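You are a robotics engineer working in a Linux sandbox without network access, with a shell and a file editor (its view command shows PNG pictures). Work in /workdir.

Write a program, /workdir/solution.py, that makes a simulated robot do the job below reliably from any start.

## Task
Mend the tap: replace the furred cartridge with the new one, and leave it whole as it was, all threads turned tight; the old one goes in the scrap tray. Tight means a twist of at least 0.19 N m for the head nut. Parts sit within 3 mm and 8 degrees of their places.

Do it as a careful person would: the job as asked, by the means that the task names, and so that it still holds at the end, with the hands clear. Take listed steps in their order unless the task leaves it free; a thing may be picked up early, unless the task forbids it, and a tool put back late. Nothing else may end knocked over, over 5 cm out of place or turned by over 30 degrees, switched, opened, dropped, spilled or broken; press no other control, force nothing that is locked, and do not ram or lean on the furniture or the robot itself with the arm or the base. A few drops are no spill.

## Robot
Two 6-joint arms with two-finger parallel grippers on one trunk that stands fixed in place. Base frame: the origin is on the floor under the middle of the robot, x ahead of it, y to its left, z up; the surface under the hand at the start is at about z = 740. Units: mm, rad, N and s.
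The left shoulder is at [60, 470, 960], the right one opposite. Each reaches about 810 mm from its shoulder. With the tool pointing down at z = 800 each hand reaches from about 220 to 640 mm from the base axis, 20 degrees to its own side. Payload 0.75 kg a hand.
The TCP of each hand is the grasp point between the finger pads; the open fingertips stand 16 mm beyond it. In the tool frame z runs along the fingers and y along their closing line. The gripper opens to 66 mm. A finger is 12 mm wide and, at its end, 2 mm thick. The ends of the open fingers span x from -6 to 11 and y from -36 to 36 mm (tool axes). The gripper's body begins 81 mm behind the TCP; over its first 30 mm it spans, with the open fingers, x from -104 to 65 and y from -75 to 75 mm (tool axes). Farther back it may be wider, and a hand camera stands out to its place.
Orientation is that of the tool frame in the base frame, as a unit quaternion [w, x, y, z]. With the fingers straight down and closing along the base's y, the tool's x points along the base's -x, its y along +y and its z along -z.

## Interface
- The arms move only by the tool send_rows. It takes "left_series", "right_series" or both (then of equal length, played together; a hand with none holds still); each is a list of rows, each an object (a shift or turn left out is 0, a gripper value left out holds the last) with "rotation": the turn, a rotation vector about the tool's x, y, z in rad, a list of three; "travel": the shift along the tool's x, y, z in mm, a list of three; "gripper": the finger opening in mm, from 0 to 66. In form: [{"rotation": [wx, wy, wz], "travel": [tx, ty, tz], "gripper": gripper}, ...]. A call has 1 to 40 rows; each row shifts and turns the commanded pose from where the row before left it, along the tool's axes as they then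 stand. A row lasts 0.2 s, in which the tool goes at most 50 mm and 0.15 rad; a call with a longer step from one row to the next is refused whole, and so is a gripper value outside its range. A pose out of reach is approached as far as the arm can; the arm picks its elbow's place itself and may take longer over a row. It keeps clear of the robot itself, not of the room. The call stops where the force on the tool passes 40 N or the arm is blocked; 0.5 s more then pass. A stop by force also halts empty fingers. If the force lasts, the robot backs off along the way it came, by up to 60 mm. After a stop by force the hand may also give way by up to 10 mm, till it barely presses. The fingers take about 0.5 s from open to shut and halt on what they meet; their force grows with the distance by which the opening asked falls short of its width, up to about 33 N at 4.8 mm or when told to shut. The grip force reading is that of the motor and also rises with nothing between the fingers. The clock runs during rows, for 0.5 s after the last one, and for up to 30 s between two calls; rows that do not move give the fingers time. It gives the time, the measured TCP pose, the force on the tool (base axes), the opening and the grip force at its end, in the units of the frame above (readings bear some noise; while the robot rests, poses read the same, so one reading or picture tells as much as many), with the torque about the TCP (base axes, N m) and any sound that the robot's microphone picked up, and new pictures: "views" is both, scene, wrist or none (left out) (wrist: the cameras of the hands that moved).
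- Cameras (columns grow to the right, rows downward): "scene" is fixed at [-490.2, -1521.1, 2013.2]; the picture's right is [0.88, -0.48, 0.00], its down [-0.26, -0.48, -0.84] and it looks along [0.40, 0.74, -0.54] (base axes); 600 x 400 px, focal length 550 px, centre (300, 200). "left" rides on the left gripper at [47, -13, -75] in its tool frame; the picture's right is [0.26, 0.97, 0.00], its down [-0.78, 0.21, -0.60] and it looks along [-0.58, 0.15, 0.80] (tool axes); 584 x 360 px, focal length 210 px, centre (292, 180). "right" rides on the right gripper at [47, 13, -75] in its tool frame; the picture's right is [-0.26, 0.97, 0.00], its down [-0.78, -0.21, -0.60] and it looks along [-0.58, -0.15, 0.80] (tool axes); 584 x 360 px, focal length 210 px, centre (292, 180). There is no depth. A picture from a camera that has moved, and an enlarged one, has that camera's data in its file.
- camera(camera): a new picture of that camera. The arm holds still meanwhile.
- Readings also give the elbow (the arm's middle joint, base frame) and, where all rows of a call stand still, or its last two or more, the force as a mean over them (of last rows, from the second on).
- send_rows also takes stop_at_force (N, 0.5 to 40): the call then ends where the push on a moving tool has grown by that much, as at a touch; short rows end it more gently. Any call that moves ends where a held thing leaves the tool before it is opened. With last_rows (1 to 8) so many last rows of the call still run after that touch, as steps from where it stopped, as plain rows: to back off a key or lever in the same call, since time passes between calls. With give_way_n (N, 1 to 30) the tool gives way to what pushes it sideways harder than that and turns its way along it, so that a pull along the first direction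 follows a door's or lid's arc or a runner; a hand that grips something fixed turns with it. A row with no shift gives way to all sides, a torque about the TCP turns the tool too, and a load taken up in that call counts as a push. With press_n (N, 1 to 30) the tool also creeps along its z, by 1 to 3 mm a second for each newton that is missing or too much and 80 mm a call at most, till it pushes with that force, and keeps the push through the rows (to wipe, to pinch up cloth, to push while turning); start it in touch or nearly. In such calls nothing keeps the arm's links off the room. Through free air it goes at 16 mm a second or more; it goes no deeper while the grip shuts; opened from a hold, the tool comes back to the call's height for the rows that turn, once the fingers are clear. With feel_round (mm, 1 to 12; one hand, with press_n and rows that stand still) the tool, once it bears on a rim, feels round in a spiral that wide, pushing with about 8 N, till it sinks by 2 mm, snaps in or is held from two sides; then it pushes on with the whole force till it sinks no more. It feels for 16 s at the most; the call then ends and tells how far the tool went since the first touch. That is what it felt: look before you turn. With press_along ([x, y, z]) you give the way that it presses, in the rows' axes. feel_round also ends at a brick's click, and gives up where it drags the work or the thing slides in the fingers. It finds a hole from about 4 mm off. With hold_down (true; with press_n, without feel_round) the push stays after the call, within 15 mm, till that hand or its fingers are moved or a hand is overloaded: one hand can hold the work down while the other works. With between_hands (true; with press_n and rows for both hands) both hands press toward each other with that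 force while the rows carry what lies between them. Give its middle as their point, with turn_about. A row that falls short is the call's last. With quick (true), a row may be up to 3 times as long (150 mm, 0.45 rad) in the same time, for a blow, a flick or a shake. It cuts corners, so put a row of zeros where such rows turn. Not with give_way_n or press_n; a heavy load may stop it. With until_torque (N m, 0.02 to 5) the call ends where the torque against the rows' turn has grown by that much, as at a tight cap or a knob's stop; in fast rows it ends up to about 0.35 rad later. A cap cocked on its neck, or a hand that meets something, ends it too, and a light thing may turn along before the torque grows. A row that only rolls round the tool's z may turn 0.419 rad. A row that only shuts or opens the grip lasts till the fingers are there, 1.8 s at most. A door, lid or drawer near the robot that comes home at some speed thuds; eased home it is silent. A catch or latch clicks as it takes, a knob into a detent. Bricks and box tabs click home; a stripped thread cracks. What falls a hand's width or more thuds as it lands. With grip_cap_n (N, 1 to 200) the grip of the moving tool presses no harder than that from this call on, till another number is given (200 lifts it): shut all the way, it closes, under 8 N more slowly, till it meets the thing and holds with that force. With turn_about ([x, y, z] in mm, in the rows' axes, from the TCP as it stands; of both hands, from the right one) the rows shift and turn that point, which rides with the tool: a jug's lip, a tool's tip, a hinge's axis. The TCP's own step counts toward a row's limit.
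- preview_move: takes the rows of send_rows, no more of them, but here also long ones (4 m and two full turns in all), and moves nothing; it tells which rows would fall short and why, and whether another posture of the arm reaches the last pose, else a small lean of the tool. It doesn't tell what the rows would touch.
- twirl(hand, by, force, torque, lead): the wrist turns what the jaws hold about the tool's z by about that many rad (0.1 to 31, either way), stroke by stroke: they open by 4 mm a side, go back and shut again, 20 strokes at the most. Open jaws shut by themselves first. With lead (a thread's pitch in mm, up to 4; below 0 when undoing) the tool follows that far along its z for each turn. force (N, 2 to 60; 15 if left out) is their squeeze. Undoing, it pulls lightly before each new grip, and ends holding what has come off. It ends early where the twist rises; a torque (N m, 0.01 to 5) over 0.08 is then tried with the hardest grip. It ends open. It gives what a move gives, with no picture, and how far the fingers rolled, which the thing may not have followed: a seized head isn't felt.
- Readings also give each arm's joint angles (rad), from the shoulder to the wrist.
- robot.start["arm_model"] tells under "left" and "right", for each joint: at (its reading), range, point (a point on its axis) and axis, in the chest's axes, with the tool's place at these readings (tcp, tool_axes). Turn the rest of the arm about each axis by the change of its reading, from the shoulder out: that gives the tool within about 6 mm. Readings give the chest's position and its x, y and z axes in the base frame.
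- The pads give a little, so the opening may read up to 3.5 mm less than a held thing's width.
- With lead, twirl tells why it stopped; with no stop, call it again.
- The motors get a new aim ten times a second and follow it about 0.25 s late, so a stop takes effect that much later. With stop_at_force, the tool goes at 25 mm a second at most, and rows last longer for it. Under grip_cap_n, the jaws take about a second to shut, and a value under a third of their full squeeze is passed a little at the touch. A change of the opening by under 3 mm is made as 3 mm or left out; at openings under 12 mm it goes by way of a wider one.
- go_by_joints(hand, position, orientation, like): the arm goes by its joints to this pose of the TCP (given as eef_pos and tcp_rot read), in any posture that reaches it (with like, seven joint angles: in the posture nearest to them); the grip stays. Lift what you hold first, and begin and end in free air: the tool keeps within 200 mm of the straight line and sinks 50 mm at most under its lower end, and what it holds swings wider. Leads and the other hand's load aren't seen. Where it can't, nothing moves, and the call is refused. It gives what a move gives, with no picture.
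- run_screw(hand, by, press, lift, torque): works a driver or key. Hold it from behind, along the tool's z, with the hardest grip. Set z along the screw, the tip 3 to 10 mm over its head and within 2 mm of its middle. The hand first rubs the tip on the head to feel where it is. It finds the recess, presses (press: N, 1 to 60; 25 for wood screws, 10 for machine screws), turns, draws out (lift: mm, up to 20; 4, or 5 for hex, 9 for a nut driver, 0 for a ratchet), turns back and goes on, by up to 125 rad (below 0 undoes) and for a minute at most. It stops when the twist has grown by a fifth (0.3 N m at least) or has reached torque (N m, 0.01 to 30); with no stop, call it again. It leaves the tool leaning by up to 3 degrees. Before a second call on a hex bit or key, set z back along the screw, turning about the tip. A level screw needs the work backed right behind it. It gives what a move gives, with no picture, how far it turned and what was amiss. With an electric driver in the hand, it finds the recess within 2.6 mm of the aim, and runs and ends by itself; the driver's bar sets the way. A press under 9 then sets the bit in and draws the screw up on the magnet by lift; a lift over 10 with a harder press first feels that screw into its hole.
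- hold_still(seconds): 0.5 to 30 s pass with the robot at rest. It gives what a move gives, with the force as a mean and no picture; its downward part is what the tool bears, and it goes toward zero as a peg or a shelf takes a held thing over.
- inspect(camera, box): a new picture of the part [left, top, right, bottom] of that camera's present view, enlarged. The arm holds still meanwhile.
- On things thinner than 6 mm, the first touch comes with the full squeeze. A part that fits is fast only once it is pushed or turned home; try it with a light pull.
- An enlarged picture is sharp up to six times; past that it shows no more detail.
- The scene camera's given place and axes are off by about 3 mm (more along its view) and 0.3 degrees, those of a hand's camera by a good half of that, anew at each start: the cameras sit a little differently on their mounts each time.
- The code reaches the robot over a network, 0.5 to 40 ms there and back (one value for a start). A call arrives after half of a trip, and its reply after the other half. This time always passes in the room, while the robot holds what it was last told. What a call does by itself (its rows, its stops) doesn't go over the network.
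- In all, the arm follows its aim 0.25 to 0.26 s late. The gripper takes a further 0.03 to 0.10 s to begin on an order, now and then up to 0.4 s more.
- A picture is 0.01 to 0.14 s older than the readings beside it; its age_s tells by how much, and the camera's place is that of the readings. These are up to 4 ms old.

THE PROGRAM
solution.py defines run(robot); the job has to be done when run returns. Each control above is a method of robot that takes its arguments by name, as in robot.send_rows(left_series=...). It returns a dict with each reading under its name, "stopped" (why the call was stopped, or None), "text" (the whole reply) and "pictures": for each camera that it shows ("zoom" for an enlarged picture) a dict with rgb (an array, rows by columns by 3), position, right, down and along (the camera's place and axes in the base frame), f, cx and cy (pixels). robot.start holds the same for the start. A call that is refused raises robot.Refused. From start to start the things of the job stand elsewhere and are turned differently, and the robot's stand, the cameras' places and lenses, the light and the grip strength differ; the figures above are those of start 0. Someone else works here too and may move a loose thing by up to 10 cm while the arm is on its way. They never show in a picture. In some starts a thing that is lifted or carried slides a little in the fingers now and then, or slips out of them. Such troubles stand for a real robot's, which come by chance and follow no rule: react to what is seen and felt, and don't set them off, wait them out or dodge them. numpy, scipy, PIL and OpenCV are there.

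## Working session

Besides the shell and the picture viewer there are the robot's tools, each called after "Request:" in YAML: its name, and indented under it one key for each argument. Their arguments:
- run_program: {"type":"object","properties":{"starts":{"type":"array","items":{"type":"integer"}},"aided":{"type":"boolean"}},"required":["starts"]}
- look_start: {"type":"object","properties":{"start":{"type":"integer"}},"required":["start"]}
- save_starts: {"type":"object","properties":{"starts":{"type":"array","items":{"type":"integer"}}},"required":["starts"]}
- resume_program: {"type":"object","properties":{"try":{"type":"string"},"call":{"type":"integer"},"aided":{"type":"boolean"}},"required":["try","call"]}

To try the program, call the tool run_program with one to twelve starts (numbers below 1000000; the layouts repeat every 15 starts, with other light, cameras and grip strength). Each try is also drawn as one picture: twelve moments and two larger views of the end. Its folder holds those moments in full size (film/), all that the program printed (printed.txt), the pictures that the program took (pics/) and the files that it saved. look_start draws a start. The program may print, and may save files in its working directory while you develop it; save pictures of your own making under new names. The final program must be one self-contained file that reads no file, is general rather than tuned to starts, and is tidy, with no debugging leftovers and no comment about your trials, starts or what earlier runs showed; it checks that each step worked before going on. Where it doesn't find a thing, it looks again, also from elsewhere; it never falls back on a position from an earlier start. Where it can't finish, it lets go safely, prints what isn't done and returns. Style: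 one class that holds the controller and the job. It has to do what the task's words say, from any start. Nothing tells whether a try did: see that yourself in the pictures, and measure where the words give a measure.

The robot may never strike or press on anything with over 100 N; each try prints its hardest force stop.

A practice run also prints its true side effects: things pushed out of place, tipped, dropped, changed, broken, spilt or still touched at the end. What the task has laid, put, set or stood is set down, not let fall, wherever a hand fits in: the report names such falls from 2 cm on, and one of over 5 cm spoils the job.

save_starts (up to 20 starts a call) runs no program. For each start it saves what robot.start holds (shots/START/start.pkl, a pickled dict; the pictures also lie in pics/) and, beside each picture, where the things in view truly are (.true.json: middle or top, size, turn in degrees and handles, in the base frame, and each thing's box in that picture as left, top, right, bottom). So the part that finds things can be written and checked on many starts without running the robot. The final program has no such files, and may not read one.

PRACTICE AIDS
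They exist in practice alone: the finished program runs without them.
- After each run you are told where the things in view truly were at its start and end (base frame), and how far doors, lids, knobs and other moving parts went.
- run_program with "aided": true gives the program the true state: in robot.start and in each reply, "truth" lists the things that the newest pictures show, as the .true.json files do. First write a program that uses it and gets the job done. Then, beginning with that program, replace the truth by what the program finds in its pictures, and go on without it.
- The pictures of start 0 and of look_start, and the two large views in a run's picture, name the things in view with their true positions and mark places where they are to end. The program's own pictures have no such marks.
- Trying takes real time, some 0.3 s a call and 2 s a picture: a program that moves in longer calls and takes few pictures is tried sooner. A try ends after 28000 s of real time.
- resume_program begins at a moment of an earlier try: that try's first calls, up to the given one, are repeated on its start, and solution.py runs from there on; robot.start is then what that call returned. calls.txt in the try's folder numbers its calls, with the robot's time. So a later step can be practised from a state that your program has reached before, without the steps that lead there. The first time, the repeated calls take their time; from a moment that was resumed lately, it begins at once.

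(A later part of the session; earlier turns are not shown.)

```bash
cd /workdir && ls && cat core.py
```

```text
__pycache__
an1.py
an2.py
an3.py
an4.py
an5.py
an6.py
an7.py
an8.py
cal.py
core.py
dbg.py
dev.py
kin.py
mont.py
pics
runs
shots
solution.py
start0
vis.py
from types import SimpleNamespace

import cv2
import numpy as np
from scipy.spatial.transform import Rotation

UP = np.array([0., 0., 1.])
JOINTS = [0, 1, 3, 4, 5, 6]
TABLE_Z = 740.
FRICTION = np.array([6., 13., 11., 4., 4., 5.5]) * 1e-3


# ---------------------------------------------------------------- geometry

def rotm(v):
    angle = np.linalg.norm(v)
    if angle < 1e-12:
        return np.eye(3)
    x, y, z = np.asarray(v) / angle
    k = np.array([[0, -z, y], [z, 0, -x], [-y, x, 0]])
    return np.eye(3) + np.sin(angle) * k + (1 - np.cos(angle)) * k @ k


def rotv(rot):
    return Rotation.from_matrix(rot).as_rotvec()


def frame(position, rot):
    pose = np.eye(4)
    u, _, vt = np.linalg.svd(rot)
    pose[:3, :3], pose[:3, 3] = u @ vt, position
    return pose


def inverse(pose):
    out = np.eye(4)
    out[:3, :3] = pose[:3, :3].T
    out[:3, 3] = -out[:3, :3] @ pose[:3, 3]
    return out


def apply(pose, points):
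    return np.asarray(points, float) @ pose[:3, :3].T + pose[:3, 3]


def nudged(pose, step):
    """The pose shifted by step[:3] and turned about its own origin by step[3:]."""
    out = pose.copy()
    out[:3, 3] += step[:3]
    if len(step) > 3:
        out[:3, :3] = rotm(step[3:]) @ pose[:3, :3]
    return out


def between(start, end):
    return np.r_[end[:3, 3] - start[:3, 3], rotv(end[:3, :3] @ start[:3, :3].T)]


def tool_frame(position, heading, lean=0.):
    """Fingers down with a level closing line; the camera looks, and the fingers lean, along heading."""
    return frame(position, rotm(UP * heading) @ rotm([0, -lean, 0]) @ np.diag([-1., 1., -1.]))


def forward(arm, q):
    """Tool pose in the base frame and its Jacobian."""
    rot, shift = np.eye(3), np.zeros(3)
    axes, points = np.zeros((6, 3)), np.zeros((6, 3))
    for i in range(6):
        axes[i], points[i] = rot @ arm.axes[i], rot @ arm.points[i] + shift
        rot = rot @ rotm(arm.axes[i] * (q[i] - arm.at[i]))
        shift = points[i] - rot @ arm.points[i]
    pose = np.eye(4)
    pose[:3, :3], pose[:3, 3] = rot, shift
    pose = pose @ arm.tool
    return pose, np.vstack([np.cross(axes, pose[:3, 3] - points).T, axes.T])


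def true_tool(arm, q, x=None):
    """Tool pose in the tap's frame for the joint readings q, under the calibration x."""
    x = arm.x if x is None else x
    q = q + x[0:6] + x[6:12]
    a, b, c = np.cumsum(q[[1, 2, 4]])
    q[[1, 2, 4]] += x[12:15] * [.5 * np.sin(a) + .5 * np.sin(b + .2), np.sin(b + .2), np.sin(c + .2)]
    pose, jacobian = forward(arm, q)
    rot = rotm(x[18:21])
    pose[:3, :3], pose[:3, 3] = rot @ pose[:3, :3], rot @ (pose[:3, 3] - arm.points[1]) + x[15:18]
    return pose, np.vstack([rot @ jacobian[:3], rot @ jacobian[3:]])


def true_camera(arm, q, x=None):
    x = arm.x if x is None else x
    return true_tool(arm, q, x)[0] @ nudged(arm.mount, x[21:27])


def solve(arm, goal, q):
    """Joint readings at which the tool truly has the goal pose, and what is left of the error."""
    weight = np.array([1, 1, 1, 200, 200, 200.])
    for _ in range(60):
        pose, jacobian = true_tool(arm, q)
        error, jacobian = between(pose, goal) * weight, jacobian * weight[:, None]
        if np.linalg.norm(error) < .02:
            break
        step = np.linalg.solve(jacobian.T @ jacobian + 4 * np.eye(6), jacobian.T @ error)
        q = np.clip(q + step / max(1, np.abs(step).max() / .3), *arm.limits)
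    return q, np.linalg.norm(error)


# ------------------------------------------------------------------ vision

def camera_frame(picture):
    return frame(picture["position"], np.array([picture["right"], picture["down"], picture["along"]]).T)


def project(picture, camera, points):
    local = (np.asarray(points, float) - camera[:3, 3]) @ camera[:3, :3]
    return local[..., :2] / np.maximum(local[..., 2:], 1.) * picture["f"] + [picture["cx"] - .5, picture["cy"] - .5]


def back_project(picture, camera, pixels, height):
    flat = (np.asarray(pixels, float) - [picture["cx"] - .5, picture["cy"] - .5]) / picture["f"]
    ray = flat @ camera[:3, :2].T + camera[:3, 2]
    return camera[:3, 3] + ray * (height - camera[2, 3]) / ray[..., 2:]


def sample(picture, pixels):
    """Colours at the pixels (an array of rows by columns by 2), and which of them lie in the picture."""
    if "smooth" not in picture:
        picture["smooth"] = cv2.GaussianBlur(picture["rgb"].astype(np.float32), (0, 0), .8)
    image = picture["smooth"]
    u, v = np.moveaxis(np.clip(pixels, -9, 9999).astype(np.float32), -1, 0)
    inside = (u > 0) & (v > 0) & (u < image.shape[1] - 1) & (v < image.shape[0] - 1)
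    return cv2.remap(image, u, v, cv2.INTER_LINEAR, borderMode=cv2.BORDER_REPLICATE), inside


def ramp(x, low, high):
    return np.clip((x - low) / (high - low), 0, 1)


def warmth(c):
    return np.log((c[..., 0] + 6) / (c[..., 2] + 6))


def light(c):
    return c.mean(-1) + 2


def wood(c):
    return ramp(warmth(c), .2, .45)


def blue(c):
    return ramp(warmth(c), -.1, -.3)


def grey(c):
    return ramp(np.abs(warmth(c)), .4, .22)


def brass(c):
    return ramp(warmth(c), .25, .45) * ramp(c[..., 1] / (c[..., 0] + 1), .7, .78)


EDGES = {
    "plate": lambda i, o: blue(i) * wood(o) * ramp(warmth(o) - warmth(i), .3, 1.6),
    "holder": lambda i, o: grey(i) * wood(o) * ramp(warmth(o) - warmth(i), .2, 1.),
    "screw": lambda i, o: blue(o) * ramp(light(i) / light(o), 1.1, 2.5) * ramp(warmth(i), -.45, -.25),
    "hole": lambda i, o: grey(o) * ramp(light(o) / light(i), 1.1, 3.),
    "dot": lambda i, o: ramp(warmth(i), -.3, -.6) * ramp(warmth(o) - warmth(i), .2, 1.3),
    "flange": lambda i, o: brass(i) * ramp(light(i) / light(o), 1.1, 2.5),
}


def circle(centre, radius, count=24):
    """Points of a level circle and their outward directions."""
    angle = (np.arange(count) + .5) * 2 * np.pi / count
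    out = np.c_[np.cos(angle), np.sin(angle), 0 * angle]
    return np.asarray(centre, float) + radius * out, out


def block(centre, half, height, eye, bevel=0.):
    """Outline, as seen from eye, of a block that lies on the table."""
    points, outs = [], []
    for axis, sign in ((0, 1), (0, -1), (1, 1), (1, -1)):
        out = np.eye(3)[axis] * sign
        along = np.cross(UP, out)
        edge = np.r_[centre, 0.] + out * (half[axis] - bevel)
        edge[2] = bevel if (eye - edge) @ out > bevel else height - bevel
        rim = np.cross(along, eye - edge)
        edge += bevel * rim * np.sign(rim @ out) / np.linalg.norm(rim)
        steps = np.arange(4 - half[1 - axis], half[1 - axis] - 3, 5.)
        points.append(edge + steps[:, None] * along)
        outs.append(np.tile(out, (len(steps), 1)))
    return np.vstack(points), np.vstack(outs)


def find_edges(picture, camera, kind, points, outs, reach):
    """Looks up to reach mm across an outline for its edge: points, image places, normals and errors."""
    depth = (points - camera[:3, 3]) @ camera[:3, 2]
    points, outs = points[depth > 30], outs[depth > 30]
    if not len(points):
        return None
    scale = picture["f"] / depth[depth > 30].mean()
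    span, w = min(int(reach * scale) + 1, 120), 3 if scale > 1.5 else 2
    pixels = project(picture, camera, points)
    along = project(picture, camera, points + .1 * np.cross(UP, outs)) - pixels
    normal = along[:, ::-1] * [1, -1] / (np.linalg.norm(along, axis=1)[:, None] + 1e-12)
    normal *= np.sign(((project(picture, camera, points + .1 * outs) - pixels) * normal).sum(1))[:, None]
    colours, inside = sample(picture, pixels[:, None] + normal[:, None] * np.arange(-span - w - 1, span + w + 2)[:, None])
    n, rows = 2 * span + 1, np.arange(len(points))
    inner = (colours[:, :n] + colours[:, 1:n + 1]) / 2
    outer = (colours[:, -n - 1:-1] + colours[:, -n:]) / 2
    contrast = (inner - outer) / (np.linalg.norm(inner - outer, axis=-1, keepdims=True) + 1e-6)
    slope = ((colours[:, w:w + n] - colours[:, w + 2:w + 2 + n]) * contrast).sum(-1)
    score = EDGES[kind](inner, outer) * inside[:, :n] * inside[:, -n:]
    best = (np.sqrt(score) * np.maximum(slope, 0)).argmax(1)
    near = colours[rows[:, None], best[:, None] + np.arange(2 * w + 3)]
    slope = np.maximum((-np.diff(near, axis=1) * contrast[rows, best][:, None]).sum(-1), 0)
    slope = np.maximum(slope - .3 * slope.max(1, keepdims=True), 0)
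    offset = best - span + slope @ (np.arange(2 * w + 2) - w - .5) / (slope.sum(1) + 1e-9)
    ok = score[rows, best] > .12
    places = (pixels + normal * offset[:, None] - [picture["cx"] - .5, picture["cy"] - .5]) / picture["f"]
    error = np.hypot(.15 * scale, .25) / picture["f"]
    return points[ok], places[ok], normal[ok], np.full(ok.sum(), error)


def fit_camera(pictures, outlines, prior, spread, start=None, reach=12.):
    """The camera pose that lays the outlines on the pictures' edges, under a Gaussian prior."""
    camera = prior if start is None else start
    belief = np.linalg.inv(spread)
    information, good = np.zeros((6, 6)), 0
    for step in [r for r in (12., 8., 5., 3.) if r <= reach] + [2., 1.5, 1.]:
        found = [find_edges(picture, camera, *outline, step) for outline in outlines(camera[:3, 3]) for picture in pictures]
        found = [edges for edges in found if edges is not None and len(edges[0])]
        if not found:
            return prior, spread, 0
        points, places, normals, errors = map(np.concatenate, zip(*found))
        loose = 2 * max(1., step / 1.5)
        for _ in range(4):
            lever = points - camera[:3, 3]
            local = lever @ camera[:3, :3]
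            flat = local[:, :2] / local[:, 2:]
            miss = ((flat - places) * normals).sum(1) / errors
            pull = np.c_[normals, -(flat * normals).sum(1)] @ camera[:3, :3].T / (local[:, 2] * errors)[:, None]
            jacobian = np.c_[-pull, np.cross(pull, lever)]
            weight = (loose * (1 + (miss / loose) ** 2)) ** -2
            information = jacobian.T @ (jacobian * weight[:, None])
            gradient = jacobian.T @ (weight * miss) + belief @ between(prior, camera)
            camera = nudged(camera, -np.linalg.solve(information + belief, gradient))
        good = int((np.abs(miss) < 2).sum())
    return camera, np.linalg.inv(information + belief), good


def top_view(picture, camera, low, high, height, cell):
    """The picture as seen from straight above on a level plane; rows run along x, columns along y."""
    x, y = np.meshgrid(np.arange(low[0], high[0], cell), np.arange(low[1], high[1], cell), indexing="ij")
    return sample(picture, project(picture, camera, np.dstack([x, y, np.full(x.shape, height)])))


def correlate(image, kernel):
    return cv2.filter2D(image.astype(np.float32), -1, kernel.astype(np.float32), borderType=cv2.BORDER_CONSTANT)


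def plate_scores(picture, camera, low, high, cell=2.5):
    """For each place on the table, how well a blue plate on bare wood fits there."""
    colours, inside = top_view(picture, camera, low, high, 8., cell)
    x, y = np.abs(np.mgrid[-70:70.1:cell, -80:80.1:cell])
    plate = (x < 50) & (y < 60)
    score = correlate(blue(colours) * inside, plate * 2. - 1) + correlate(wood(colours) * inside, .3 - plate * .8)
    return score / plate.sum()


class Core:
    def __init__(self, robot):
        self.robot = robot
        self.now = dict(robot.start)
        self.left, self.right = self.make_arm("left"), self.make_arm("right")
        self.cap_on = self.spare_in_holder = True

    # ------------------------------------------------------------ the arms

    def make_arm(self, name):
        start = self.robot.start
        model = start["arm_model"][name]
        chest = frame(start["chest position"], np.array(start["chest axes"]).T)
        axes = np.array(model["axis"])[JOINTS] @ chest[:3, :3].T
        arm = SimpleNamespace(
            name=name, at=np.array(model["at"])[JOINTS], axes=axes / np.linalg.norm(axes, axis=1)[:, None],
            points=apply(chest, np.array(model["point"])[JOINTS]),
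            tool=chest @ frame(model["tcp"], np.array(model["tool_axes"]).T),
            limits=np.array(model["range"])[JOINTS].T + [[.12], [-.12]], sag=np.zeros(6))
        self.read(arm)
        arm.command, arm.q_seen = arm.q.copy(), arm.q.copy()
        arm.mount = inverse(forward(arm, arm.q)[0]) @ camera_frame(start["pictures"][name])
        arm.x = np.zeros(27)
        arm.x[15:18] = arm.points[1] - UP * TABLE_Z
        arm.slop = np.array([1.5, 1.5, 2, 3, 3, 3]) * 1e-3
        arm.cov = np.diag(np.r_[.02, .02, .025, .06, .04, .07, arm.slop, .01, .01, .01,
                                12, 12, 3, .002, .002, .03, 1.5, 1.5, 1.5, .003, .003, .003] ** 2)
        return arm

    def read(self, arm):
        """Joint angles that agree best with the joint and the pose readings."""
        w, x, y, z = self.now[arm.name + "_tcp_rot"]
        pose = frame(self.now[arm.name + "_eef_pos"], Rotation.from_quat([x, y, z, w]).as_matrix())
        q = np.array(self.now[arm.name + "_joint angles"])[JOINTS]
        at, jacobian = forward(arm, q)
        weight = np.array([.12, .12, .12, 8e-4, 8e-4, 8e-4]) ** -2
        arm.q = q + np.linalg.solve(jacobian.T * weight @ jacobian + np.eye(6) / 6e-4 ** 2,
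                                    jacobian.T * weight @ between(at, pose))
        arm.gap = self.now[arm.name + "_finger_gap"]
        arm.force = np.array(self.now[arm.name + "_wrist_force"])

    def call(self, control, **arguments):
        reply = getattr(self.robot, control)(**arguments)
        self.now.update(reply)
        self.read(self.left)
        self.read(self.right)
        return reply

    def pose(self, arm):
        return true_tool(arm, arm.q)[0]

    def send(self, arm, commands, rest=0, gripper=None, **options):
        """Sends joint commands as rows; returns why the arm was stopped, if it was."""
        rows, last = [], forward(arm, arm.command)[0]
        for command in commands:
            pose = forward(arm, command)[0]
            step = inverse(last) @ pose
            rows.append({"travel": step[:3, 3].tolist(), "rotation": rotv(step[:3, :3]).tolist()})
            last, arm.command = pose, command
        rows += [{} for _ in range(rest)]
        if gripper is not None:
            rows[0]["gripper"] = float(gripper)
        for first in range(0, len(rows), 40):
            stopped = self.call("send_rows", **{arm.name + "_series": rows[first:first + 40]}, **options)["stopped"]
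            if stopped:
                arm.command = arm.q.copy()
                return stopped
        return None

    def follow(self, arm, path, learn=.5, **options):
        """Runs along joint waypoints, each joint's command leading by that joint's friction."""
        path = np.array(path)
        steps = np.diff(np.vstack([arm.q, path]), axis=0)
        lead, leads = np.clip((arm.command - arm.q - arm.sag) / FRICTION, -1, 1), []
        for k in range(len(path)):
            ahead = steps[k:k + 3].sum(0)
            lead = np.where(np.abs(ahead) > 8e-4, np.sign(ahead), lead * .5)
            leads.append(lead)
        start = arm.q.copy()
        stopped = self.send(arm, path + arm.sag + FRICTION * leads, **options)
        if not stopped:
            moved = (np.abs(lead) == 1) & (np.abs(path[-1] - start) > 8e-4)
            arm.sag += np.clip((path[-1] - arm.q) * moved * learn, -.008, .008)
        return stopped

    def line(self, arm, goal, step):
        """Joint waypoints along the straight line to the goal pose, slow at both ends."""
        start = self.pose(arm)
        way = between(start, goal)
        count = int(max(np.linalg.norm(way[:3]) / step, np.linalg.norm(way[3:]) / .09) * 1.25) + 1
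        q, path = arm.q, []
        for t in np.arange(1, count + 1) / count:
            q, error = solve(arm, nudged(start, way * (t - .25 * np.sin(2 * np.pi * t) / (2 * np.pi) * 1.)), q)
            if error > 1:
                raise RuntimeError("the %s arm cannot reach %s" % (arm.name, goal[:3, 3].round()))
            path.append(q)
        return path

    def move(self, arm, goal, step=25., within=None, **options):
        stopped = self.follow(arm, self.line(arm, goal, step), **options)
        if within and not stopped:
            self.settle(arm, goal, within)
        return stopped

    def settle(self, arm, goal, within, upright=.5):
        weight = np.array([1, 1, upright, 40, 40, 10])
        for _ in range(20):
            pose, jacobian = true_tool(arm, arm.q)
            error, jacobian = between(pose, goal) * weight, jacobian * weight[:, None]
            if np.linalg.norm(error) < within:
                return True
            chosen = []
            while len(chosen) < 6:
                fits = {j: np.linalg.lstsq(jacobian[:, chosen + [j]], error, rcond=None)[0] for j in range(6) if j not in chosen}
                left = {j: np.linalg.norm(error - jacobian[:, chosen + [j]] @ step) for j, step in fits.items()}
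                chosen.append(min(left, key=left.get))
                if left[chosen[-1]] < .6 * within:
                    break
            target = arm.q.copy()
            target[chosen] += fits[chosen[-1]]
            self.follow(arm, [target])
        return False

    def lower(self, arm, goal, push=5., step=3.):
        """Goes straight down to the goal in short steps till something bears the hand up; returns the height left."""
        height, free, sags = self.pose(arm)[2, 3] - goal[2, 3], [], [arm.sag.copy()]
        while height > 0:
            height = max(height - step, 0)
            self.follow(arm, [solve(arm, nudged(goal, UP * height), arm.q)[0]], learn=.3)
            self.tick(arm, goal)
            sags.append(arm.sag.copy())
            if len(free) >= 2 and arm.force[2] > np.median(free[-5:]) + push:
                arm.sag = sags[max(len(sags) - 3, 0)]
                break
            free.append(arm.force[2])
        return self.pose(arm)[2, 3] - goal[2, 3]

    def relax(self, arm):
        self.send(arm, [arm.q + arm.sag])

    def grip(self, arm, opening, **options):
        self.send(arm, [], rest=1, gripper=opening, **options)
        return arm.gap

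    # ------------------------------------------------------------- looking

    def outlines(self, eye):
        screws = [circle((38 * a, 48 * b, 9.3), 4.25, 12) for a in (1, -1) for b in (1, -1)]
        found = [("plate", *block((0, 0), (49.8, 59.8), 8.1, eye, 1.4)),
                 ("screw", *map(np.vstack, zip(*screws))),
                 ("holder", *block((50, -159.9), (21.9, 49.9), 21.8, eye)),
                 ("hole", *circle((50, -185, 21.8), 12.75))]
        if self.cap_on:
            found.append(("dot", *circle((0, 0, 182.4), 6.9)))
        if self.spare_in_holder:
            found.append(("flange", *circle((50, -135, 49.5), 15.45)))
        return found

    def enlarge(self, arm, points, margin=6):
        """An enlarged picture of that part of the arm's view which holds the points."""
        whole = self.robot.start["pictures"][arm.name]
        size = np.array(whole["rgb"].shape[1::-1])
        pixels = np.clip(project(whole, true_camera(arm, arm.q), points), 0, size)
        low, high = pixels.min(0) - margin, pixels.max(0) + margin
        box = np.clip(((high - low) / size).max(), 1 / 6, 1) * size
        corner = np.clip((low + high - box) / 2, 0, size - box)
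        box = [int(round(v)) for v in (*corner, *(corner + box))]
        return self.call("inspect", camera=arm.name, box=box)["pictures"]["zoom"]

    def camera_jacobian(self, arm, x):
        camera = true_camera(arm, arm.q, x)
        return camera, np.array([between(camera, true_camera(arm, arm.q, x + 1e-5 * e)) for e in np.eye(27)]).T / 1e-5

    def sight(self, arm, pictures=None, search=False):
        """Takes the tap's fixed outlines as landmarks and improves the arm's calibration by them."""
        if pictures is None:
            marks = np.vstack([outline[1] for outline in self.outlines(true_camera(arm, arm.q)[:3, 3])])
            pictures = [self.enlarge(arm, marks, 30 if search else 6)]
        keep = np.ones(27)
        keep[6:12] = np.exp(-np.abs(arm.q - arm.q_seen).sum() / 1.5)
        arm.x, arm.cov, arm.q_seen = arm.x * keep, arm.cov * np.outer(keep, keep), arm.q.copy()
        arm.cov[6:12, 6:12] += np.diag((1 - keep[6:12] ** 2) * arm.slop ** 2)
        noise = np.diag(np.array([.1, .1, .1, 5e-4, 5e-4, 5e-4]) ** 2)
        prior, jacobian = self.camera_jacobian(arm, arm.x)
        spread = jacobian @ arm.cov @ jacobian.T + noise
        start = prior
        if search:
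            score = plate_scores(pictures[0], prior, (-150, -150), (150, 150))
            start = nudged(prior, np.r_[150 - 2.5 * np.array(np.unravel_index(score.argmax(), score.shape)), 0])
        camera, left_over, good = fit_camera(pictures, self.outlines, prior, spread, start, 12 if search else 5)
        self.note(arm, pictures, prior, camera, good)
        if good < 40:
            return good
        x = arm.x
        for _ in range(3):
            at, jacobian = self.camera_jacobian(arm, x)
            spread = jacobian @ arm.cov @ jacobian.T + noise
            gain = arm.cov @ jacobian.T @ np.linalg.inv(spread)
            x = arm.x + gain @ (between(at, camera) + jacobian @ (x - arm.x))
        left_over = np.linalg.inv(np.linalg.inv(left_over) + np.linalg.inv(spread) * .05)
        arm.x, arm.cov = x, arm.cov - gain @ (spread - left_over) @ gain.T
        return good

    def note(self, *a):
        pass

    def tick(self, *a):
        pass

    def find_tap(self):
        low, high, total = np.array([150., -400.]), np.array([750., 400.]), 0
        for name, picture in self.robot.start["pictures"].items():
            score = plate_scores(picture, nudged(camera_frame(picture), -UP * TABLE_Z), low, high)
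            total = total + cv2.GaussianBlur(cv2.dilate(np.maximum(score, 0), np.ones((5, 5))), (0, 0), 4)
        place = low + 2.5 * np.array(np.unravel_index(total.argmax(), total.shape))
        for arm in (self.left, self.right):
            arm.x[15:17] = arm.points[1, :2] - place
        return place, total.max()

    def bearing(self, arm, point):
        way = np.asarray(point)[:2] - arm.x[15:17]
        return np.arctan2(way[1], way[0])
```

```bash
cd /workdir && cat dbg.py && cat solution.py && ls runs && cat mont.py
```

```text
import pickle,os,sys,json,numpy as np,cv2
from core import *
np.set_printoptions(precision=2,suppress=True,linewidth=200)
def overlay(pic,cam,outs,reach=1.):
    im=pic['rgb'][:,:,::-1].copy()
    for k,P,N in outs:
        for a in project(pic,cam,P):
            if np.abs(a).max()<2000: cv2.circle(im,tuple(np.round(a*16).astype(int)),12,(0,0,255),-1,cv2.LINE_AA,4)
        f=find_edges(pic,cam,k,P,N,reach) if k in EDGES else None
        if f is not None:
            for a in project(pic,cam,f[0]): cv2.circle(im,tuple(np.round(a*16).astype(int)),14,(0,255,0),-1,cv2.LINE_AA,4)
    return im
class Debug:
    ncall=0; nimg=0; verbose=True
    def call(s,control,**kw):
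        r=super().call(control,**kw); s.ncall+=1
        if not hasattr(s,'trace'): s.trace=[]
        s.trace.append(dict(n=s.ncall,control=control,kw=kw,r={k:v for k,v in r.items() if k!='pictures'},ql=s.left.q.copy(),qr=s.right.q.copy(),cl=s.left.command.copy(),cr=s.right.command.copy(),xl=s.left.x.copy(),xr=s.right.x.copy(),sl=s.left.sag.copy(),sr=s.right.sag.copy()))
        if r.get('stopped'): print('   STOP',s.ncall,control,r['stopped'])
        extra=[l for l in r['text'].split('\n') if not l.startswith(('left','right','time','chest','stopped','stops so')) and 'times;' not in l and l.strip()]
        if extra and control not in('inspect','camera'): print('   TEXT',s.ncall,extra)
        return r
    def img(s,im,tag):
        s.nimg+=1; os.makedirs('dbg',exist_ok=True); cv2.imwrite(f'dbg/{s.ncall:04d}_{s.nimg:03d}_{tag}.jpg',im,[1,92])
    def note(s,arm,pics,prior,cam,good):
        tool=true_tool(arm,arm.q)[0]; d=between(tool,cam@inverse(prior)@tool)
        print(f'   sight#{s.ncall} {arm.name[0]} at {tool[:3,3]} good={good} shift={d[:3]} rot={np.degrees(d[3:])}')
        s.img(overlay(pics[-1],cam,s.outlines(cam[:3,3])),'sight')
    def show(s,arm,tag='',goal=None):
        P=s.pose(arm); n=s.now
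        e=f'p={P[:3,3].round(1)}' if goal is None else f'err={between(goal,P)[:3].round(1)} {np.degrees(between(goal,P)[3:]).round(1)}'
        print(f"#{s.ncall} t={n['time']:.0f} {tag} {arm.name[0]} {e} Fz={arm.force[2]} Tz={n[arm.name+'_torque'][2]} gap={arm.gap}")
    def tick(s,arm,goal):
        e=between(goal,s.pose(arm)); s.ticks.append(f'{e[2]:.0f}({e[0]:.1f},{e[1]:.1f}|{arm.force[2]:.0f})')
    def lower(s,*a,**k):
        s.ticks=[]; r=super().lower(*a,**k); print(f'   lower#{s.ncall}',' '.join(s.ticks),'->',np.round(r,1)); return r
    def checkpoint(s,name):
        d={k:v for k,v in s.__dict__.items() if k not in('robot','trace')}; d['start']=s.robot.start; d['ncall']=s.ncall; d['nimg']=s.nimg
        pickle.dump(d,open(f'ck_{name}.pkl','wb')); print('CHECKPOINT',name,s.ncall)
    def dump(s): pickle.dump(dict(trace=getattr(s,'trace',[]),left=s.left,right=s.right),open('trace.pkl','wb'))
    @classmethod
    def restore(c,robot,path):
        s=c.__new__(c); d=pickle.load(open(path,'rb')); robot.start=d.pop('start'); s.__dict__.update(d); s.robot=robot; return s

def truth(s,r=None,names=None):
    r=r or s.now
    for t in r.get('truth',[]) or []:
        if names is None or any(n in t['name'] for n in names): print('      TRUE',t['name'],t.get('centre'),'tilt',t.get('tilt'),'yaw',t.get('yaw'),t.get('foot_top_z'))
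def zoom(s,arm,centre,half,tag):
    c=np.array(centre,float); pts=c+np.array([[a,b,d] for a in(-1,1) for b in(-1,1) for d in(-1,1)])*half
    p=s.enlarge(arm,pts,0); s.img(p['rgb'][:,:,::-1].copy(),tag)
    cam=true_camera(arm,arm.q); os.makedirs('shots',exist_ok=True)
    pickle.dump(dict(pic={k:v for k,v in p.items() if k!='smooth'},cam=cam,tool=s.pose(arm),gap=arm.gap),open(f'shots/{s.ncall:04d}_{tag}.pkl','wb'))
    return p
def whole(s,arm,tag):
    p=s.call('camera',camera=arm.name)['pictures'][arm.name]; s.img(p['rgb'][:,:,::-1].copy(),tag)
    cam=true_camera(arm,arm.q); os.makedirs('shots',exist_ok=True)
    pickle.dump(dict(pic={k:v for k,v in p.items() if k!='smooth'},cam=cam,tool=s.pose(arm),gap=arm.gap),open(f'shots/{s.ncall:04d}_{tag}.pkl','wb'))
    return p
import sys,os; sys.path.insert(0,'/workdir')
from dbg import *
class J(Debug,Core): pass
def at(point,heading,lean,local):
    g=tool_frame([0,0,0],heading,lean); g[:3,3]=np.array(point)-g[:3,:3]@local; return g
def run(robot):
    s=J.restore(robot,'/workdir/runs/014_start4/ck_seated.pkl')
    try:
        L,R=s.left,s.right
        b=s.bearing(R,[0,0]); PAD=[2.5,0,0]
        def sh(t,a=R,g=None): s.show(a,t,g)
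        s.relax(R); s.grip(R,62); s.move(R,tool_frame([0,0,230],b-.9),12); 
        C=[-69,-140]; bc=s.bearing(R,C)
        s.move(R,tool_frame([*C,230],bc)); s.move(R,tool_frame([*C,90],bc)); zoom(s,R,[*C,20],[22,22,22],'capdown'); g=at([*C,26],bc,0,PAD); s.move(R,g,10,within=.7); s.relax(R); s.grip(R,0); sh('cap',R,g)
        s.move(R,at([*C,230],bc,0,PAD)); s.move(R,at([0,0,230],b,0,PAD)); g=at([0,0,214],b,0,PAD); s.move(R,g,10,within=.7); sh('over',R,g); zoom(s,R,apply(s.pose(R),[0,0,-5]),[22,22,22],'capheld'); whole(s,R,'w'); truth(s,names=['cap'])
        s.checkpoint('capover')
        s.lower(R,at([0,0,160],b,0,PAD),step=3); whole(s,R,'w'); truth(s,names=['cap','spring']); zoom(s,L,[0,0,160],[25,25,40],'obsz')
        for k in range(12):
            s.send(R,[solve(R,nudged(true_tool(R,R.command)[0],-UP*1.5),R.command)[0]],rest=1); sh('push')
            if R.force[2]>28: break
        whole(s,R,'w'); truth(s,names=['cap','spring']); zoom(s,L,[0,0,160],[25,25,40],'obsz')
        s.relax(R); s.grip(R,60); s.move(R,at([0,0,230],b,0,PAD),10); whole(s,R,'w'); truth(s,names=['cap','spring']); zoom(s,L,[0,0,160],[25,25,40],'obsz')
    finally: s.dump()
002_start1
003_start1
004_start0
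005_start1
005_start11
005_start14
005_start4
005_start5
006_start2
006_start4
007_start4
008_start4
009_start4
010_start4
011_start4
012_start4
013_start4
014_start4
015_start4
016_start4
017_start4
018_start4
import sys
from PIL import Image, ImageDraw
def mont(out, files, cols=3, scale=1.0):
    ims=[Image.open(f).convert('RGB') for f in files]
    w=int(max(i.width for i in ims)*scale); h=int(max(i.height for i in ims)*scale)
    rows=(len(ims)+cols-1)//cols
    W=Image.new('RGB',(w*cols,h*rows))
    for k,(i,f) in enumerate(zip(ims,files)):
        if scale!=1: i=i.resize((int(i.width*scale),int(i.height*scale)),Image.LANCZOS)
        d=ImageDraw.Draw(i); d.rectangle([0,0,150,12],fill=(0,0,0)); d.text((2,0),f.split('/')[-1][:24],fill=(255,255,0))
        W.paste(i,(w*(k%cols),h*(k//cols)))
    W.save(out)
if __name__=='__main__':
    mont(sys.argv[1], sys.argv[4:], int(sys.argv[2]), float(sys.argv[3]))
```

```bash
cd /workdir && for r in 008 009 010 011 012 013 014 015 016 017 018; do echo "== $r"; ls runs/${r}_start4/dbg runs/${r}_start4/shots 2>/dev/null | tr '\n' ' '; echo; done; cat start0/pics/000_scene.true.json 2>/dev/null | head -100; ls start0/pics shots/0
```

```text
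== 008
runs/008_start4/dbg: 0003_001_sight.jpg 0005_002_sight.jpg 0007_003_sight.jpg 0009_004_sight.jpg 0011_005_sight.jpg 0014_006_sight.jpg 0016_007_sight.jpg 0018_008_sight.jpg 0020_009_sight.jpg 0022_010_sight.jpg 0024_011_obs.jpg 0025_012_obsz.jpg 0034_013_sight.jpg 0040_014_at.jpg 0041_015_obs.jpg 0043_016_obsz.jpg 0056_017_obsz.jpg 0058_018_obs.jpg 0059_019_obsz.jpg 0060_020_held.jpg  runs/008_start4/shots: 0024_obs.pkl 0025_obsz.pkl 0040_at.pkl 0041_obs.pkl 0043_obsz.pkl 0056_obsz.pkl 0058_obs.pkl 0059_obsz.pkl 0060_held.pkl 
== 009
runs/009_start4/dbg: 0062_021_capin.jpg 0063_022_obs.jpg 0079_023_capdown.jpg 0084_024_sight.jpg 0085_025_top.jpg 0095_026_atnut.jpg 0096_027_obsz.jpg 0098_028_obsz.jpg 0099_029_obs.jpg  runs/009_start4/shots: 0062_capin.pkl 0063_obs.pkl 0079_capdown.pkl 0085_top.pkl 0095_atnut.pkl 0096_obsz.pkl 0098_obsz.pkl 0099_obs.pkl 
== 010
runs/010_start4/dbg: 0126_028_obs.jpg 0133_029_obs.jpg 0140_030_obs.jpg 0147_031_obs.jpg 0154_032_obs.jpg 0161_033_obs.jpg 0172_034_obsz.jpg 0174_035_obsz.jpg 0175_036_obs.jpg 0176_037_held.jpg  runs/010_start4/shots: 0126_obs.pkl 0133_obs.pkl 0140_obs.pkl 0147_obs.pkl 0154_obs.pkl 0161_obs.pkl 0172_obsz.pkl 0174_obsz.pkl 0175_obs.pkl 0176_held.pkl 
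== 011
runs/011_start4/dbg: 0177_038_nutheld.jpg 0196_039_nutdown.jpg 0197_040_nutdown.jpg 0202_041_sight.jpg 0203_042_ringtop.jpg 0204_043_w.jpg 0207_044_obsz.jpg 0209_045_obsz.jpg 0215_046_ringheld.jpg 0216_047_obs.jpg 0219_048_sight.jpg 0220_049_w.jpg 0228_050_w.jpg 0249_051_w.jpg  runs/011_start4/shots: 0177_nutheld.pkl 0196_nutdown.pkl 0197_nutdown.pkl 0203_ringtop.pkl 0204_w.pkl 0207_obsz.pkl 0209_obsz.pkl 0215_ringheld.pkl 0216_obs.pkl 0220_w.pkl 0228_w.pkl 0249_w.pkl 
== 012
runs/012_start4/dbg: 0213_045_obsz.jpg 0215_046_ringheld.jpg 0216_047_obs.jpg 0239_048_w.jpg 0247_049_w.jpg 0256_050_atold.jpg 0259_051_old.jpg 0263_052_old.jpg 0275_053_tray.jpg 0282_054_atnew.jpg 0308_055_newheld.jpg 0309_056_obsz.jpg 0328_057_obsz.jpg 0329_058_w.jpg  runs/012_start4/shots: 0213_obsz.pkl 0215_ringheld.pkl 0216_obs.pkl 0239_w.pkl 0247_w.pkl 0256_atold.pkl 0259_old.pkl 0263_old.pkl 0275_tray.pkl 0282_atnew.pkl 0308_newheld.pkl 0309_obsz.pkl 0328_obsz.pkl 0329_w.pkl 
== 013
runs/013_start4/dbg: 0234_045_obsz.jpg 0236_046_ringheld.jpg 0237_047_obs.jpg 0244_048_w.jpg 0262_049_w.jpg 0274_050_atold.jpg 0277_051_old.jpg 0282_052_old.jpg 0292_053_tray.jpg 0300_054_atnew.jpg 0314_055_newheld.jpg 0315_056_obsz.jpg 0332_057_w.jpg 0346_058_nutheld.jpg 0347_059_w.jpg 0365_060_obsz.jpg 0366_061_w.jpg  runs/013_start4/shots: 0234_obsz.pkl 0236_ringheld.pkl 0237_obs.pkl 0244_w.pkl 0262_w.pkl 0274_atold.pkl 0277_old.pkl 0282_old.pkl 0292_tray.pkl 0300_atnew.pkl 0314_newheld.pkl 0315_obsz.pkl 0332_w.pkl 0346_nutheld.pkl 0347_w.pkl 0365_obsz.pkl 0366_w.pkl 
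== 014
runs/014_start4/dbg: 0369_062_obs.jpg 0376_063_obs.jpg 0388_064_obs.jpg 0398_065_obs.jpg 0408_066_obs.jpg 0448_067_obs.jpg 0509_068_obs.jpg  runs/014_start4/shots: 0369_obs.pkl 0376_obs.pkl 0388_obs.pkl 0398_obs.pkl 0408_obs.pkl 0448_obs.pkl 0509_obs.pkl 
== 015

== 016

== 017

== 018
runs/018_start4/dbg: 0454_068_capdown.jpg 0465_069_capheld.jpg 0466_070_w.jpg 0483_071_w.jpg 0484_072_obsz.jpg 0497_073_w.jpg 0498_074_obsz.jpg 0502_075_w.jpg 0503_076_obsz.jpg  runs/018_start4/shots: 0454_capdown.pkl 0465_capheld.pkl 0466_w.pkl 0483_w.pkl 0484_obsz.pkl 0497_w.pkl 0498_obsz.pkl 0502_w.pkl 0503_obsz.pkl 
shots/0:
pics
start.pkl

start0/pics:
000_left.json
000_left.png
000_right.json
000_right.png
000_scene.json
000_scene.png
```

View /workdir/start0/pics/000_scene.png

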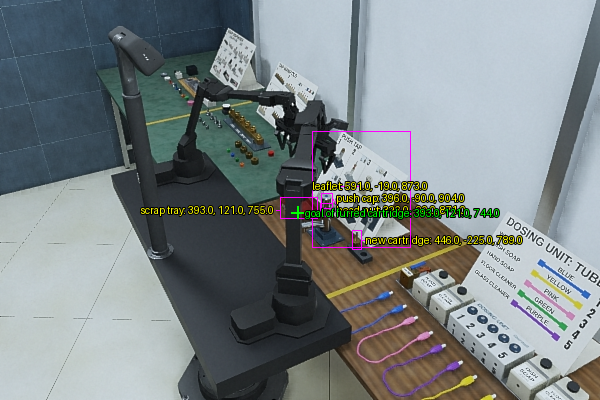

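View /workdir/start0/pics/000_right.png

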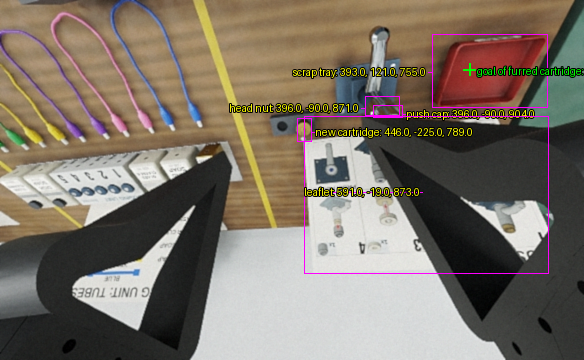

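```bash
cd /workdir && python3 mont.py /tmp/m1.png 3 0.9 runs/018_start4/dbg/0454* runs/018_start4/dbg/0465* runs/018_start4/dbg/0466* runs/011_start4/dbg/0177* runs/011_start4/dbg/0196* runs/011_start4/dbg/0197* runs/011_start4/dbg/0203* runs/013_start4/dbg/0236* runs/013_start4/dbg/0244* && python3 mont.py /tmp/m2.png 3 0.9 runs/013_start4/dbg/0262* runs/013_start4/dbg/0274* runs/013_start4/dbg/0277* runs/013_start4/dbg/0282* runs/013_start4/dbg/0292* runs/013_start4/dbg/0300* runs/013_start4/dbg/0314* runs/013_start4/dbg/0332* runs/013_start4/dbg/0346* 
```

```text
(no output)
```

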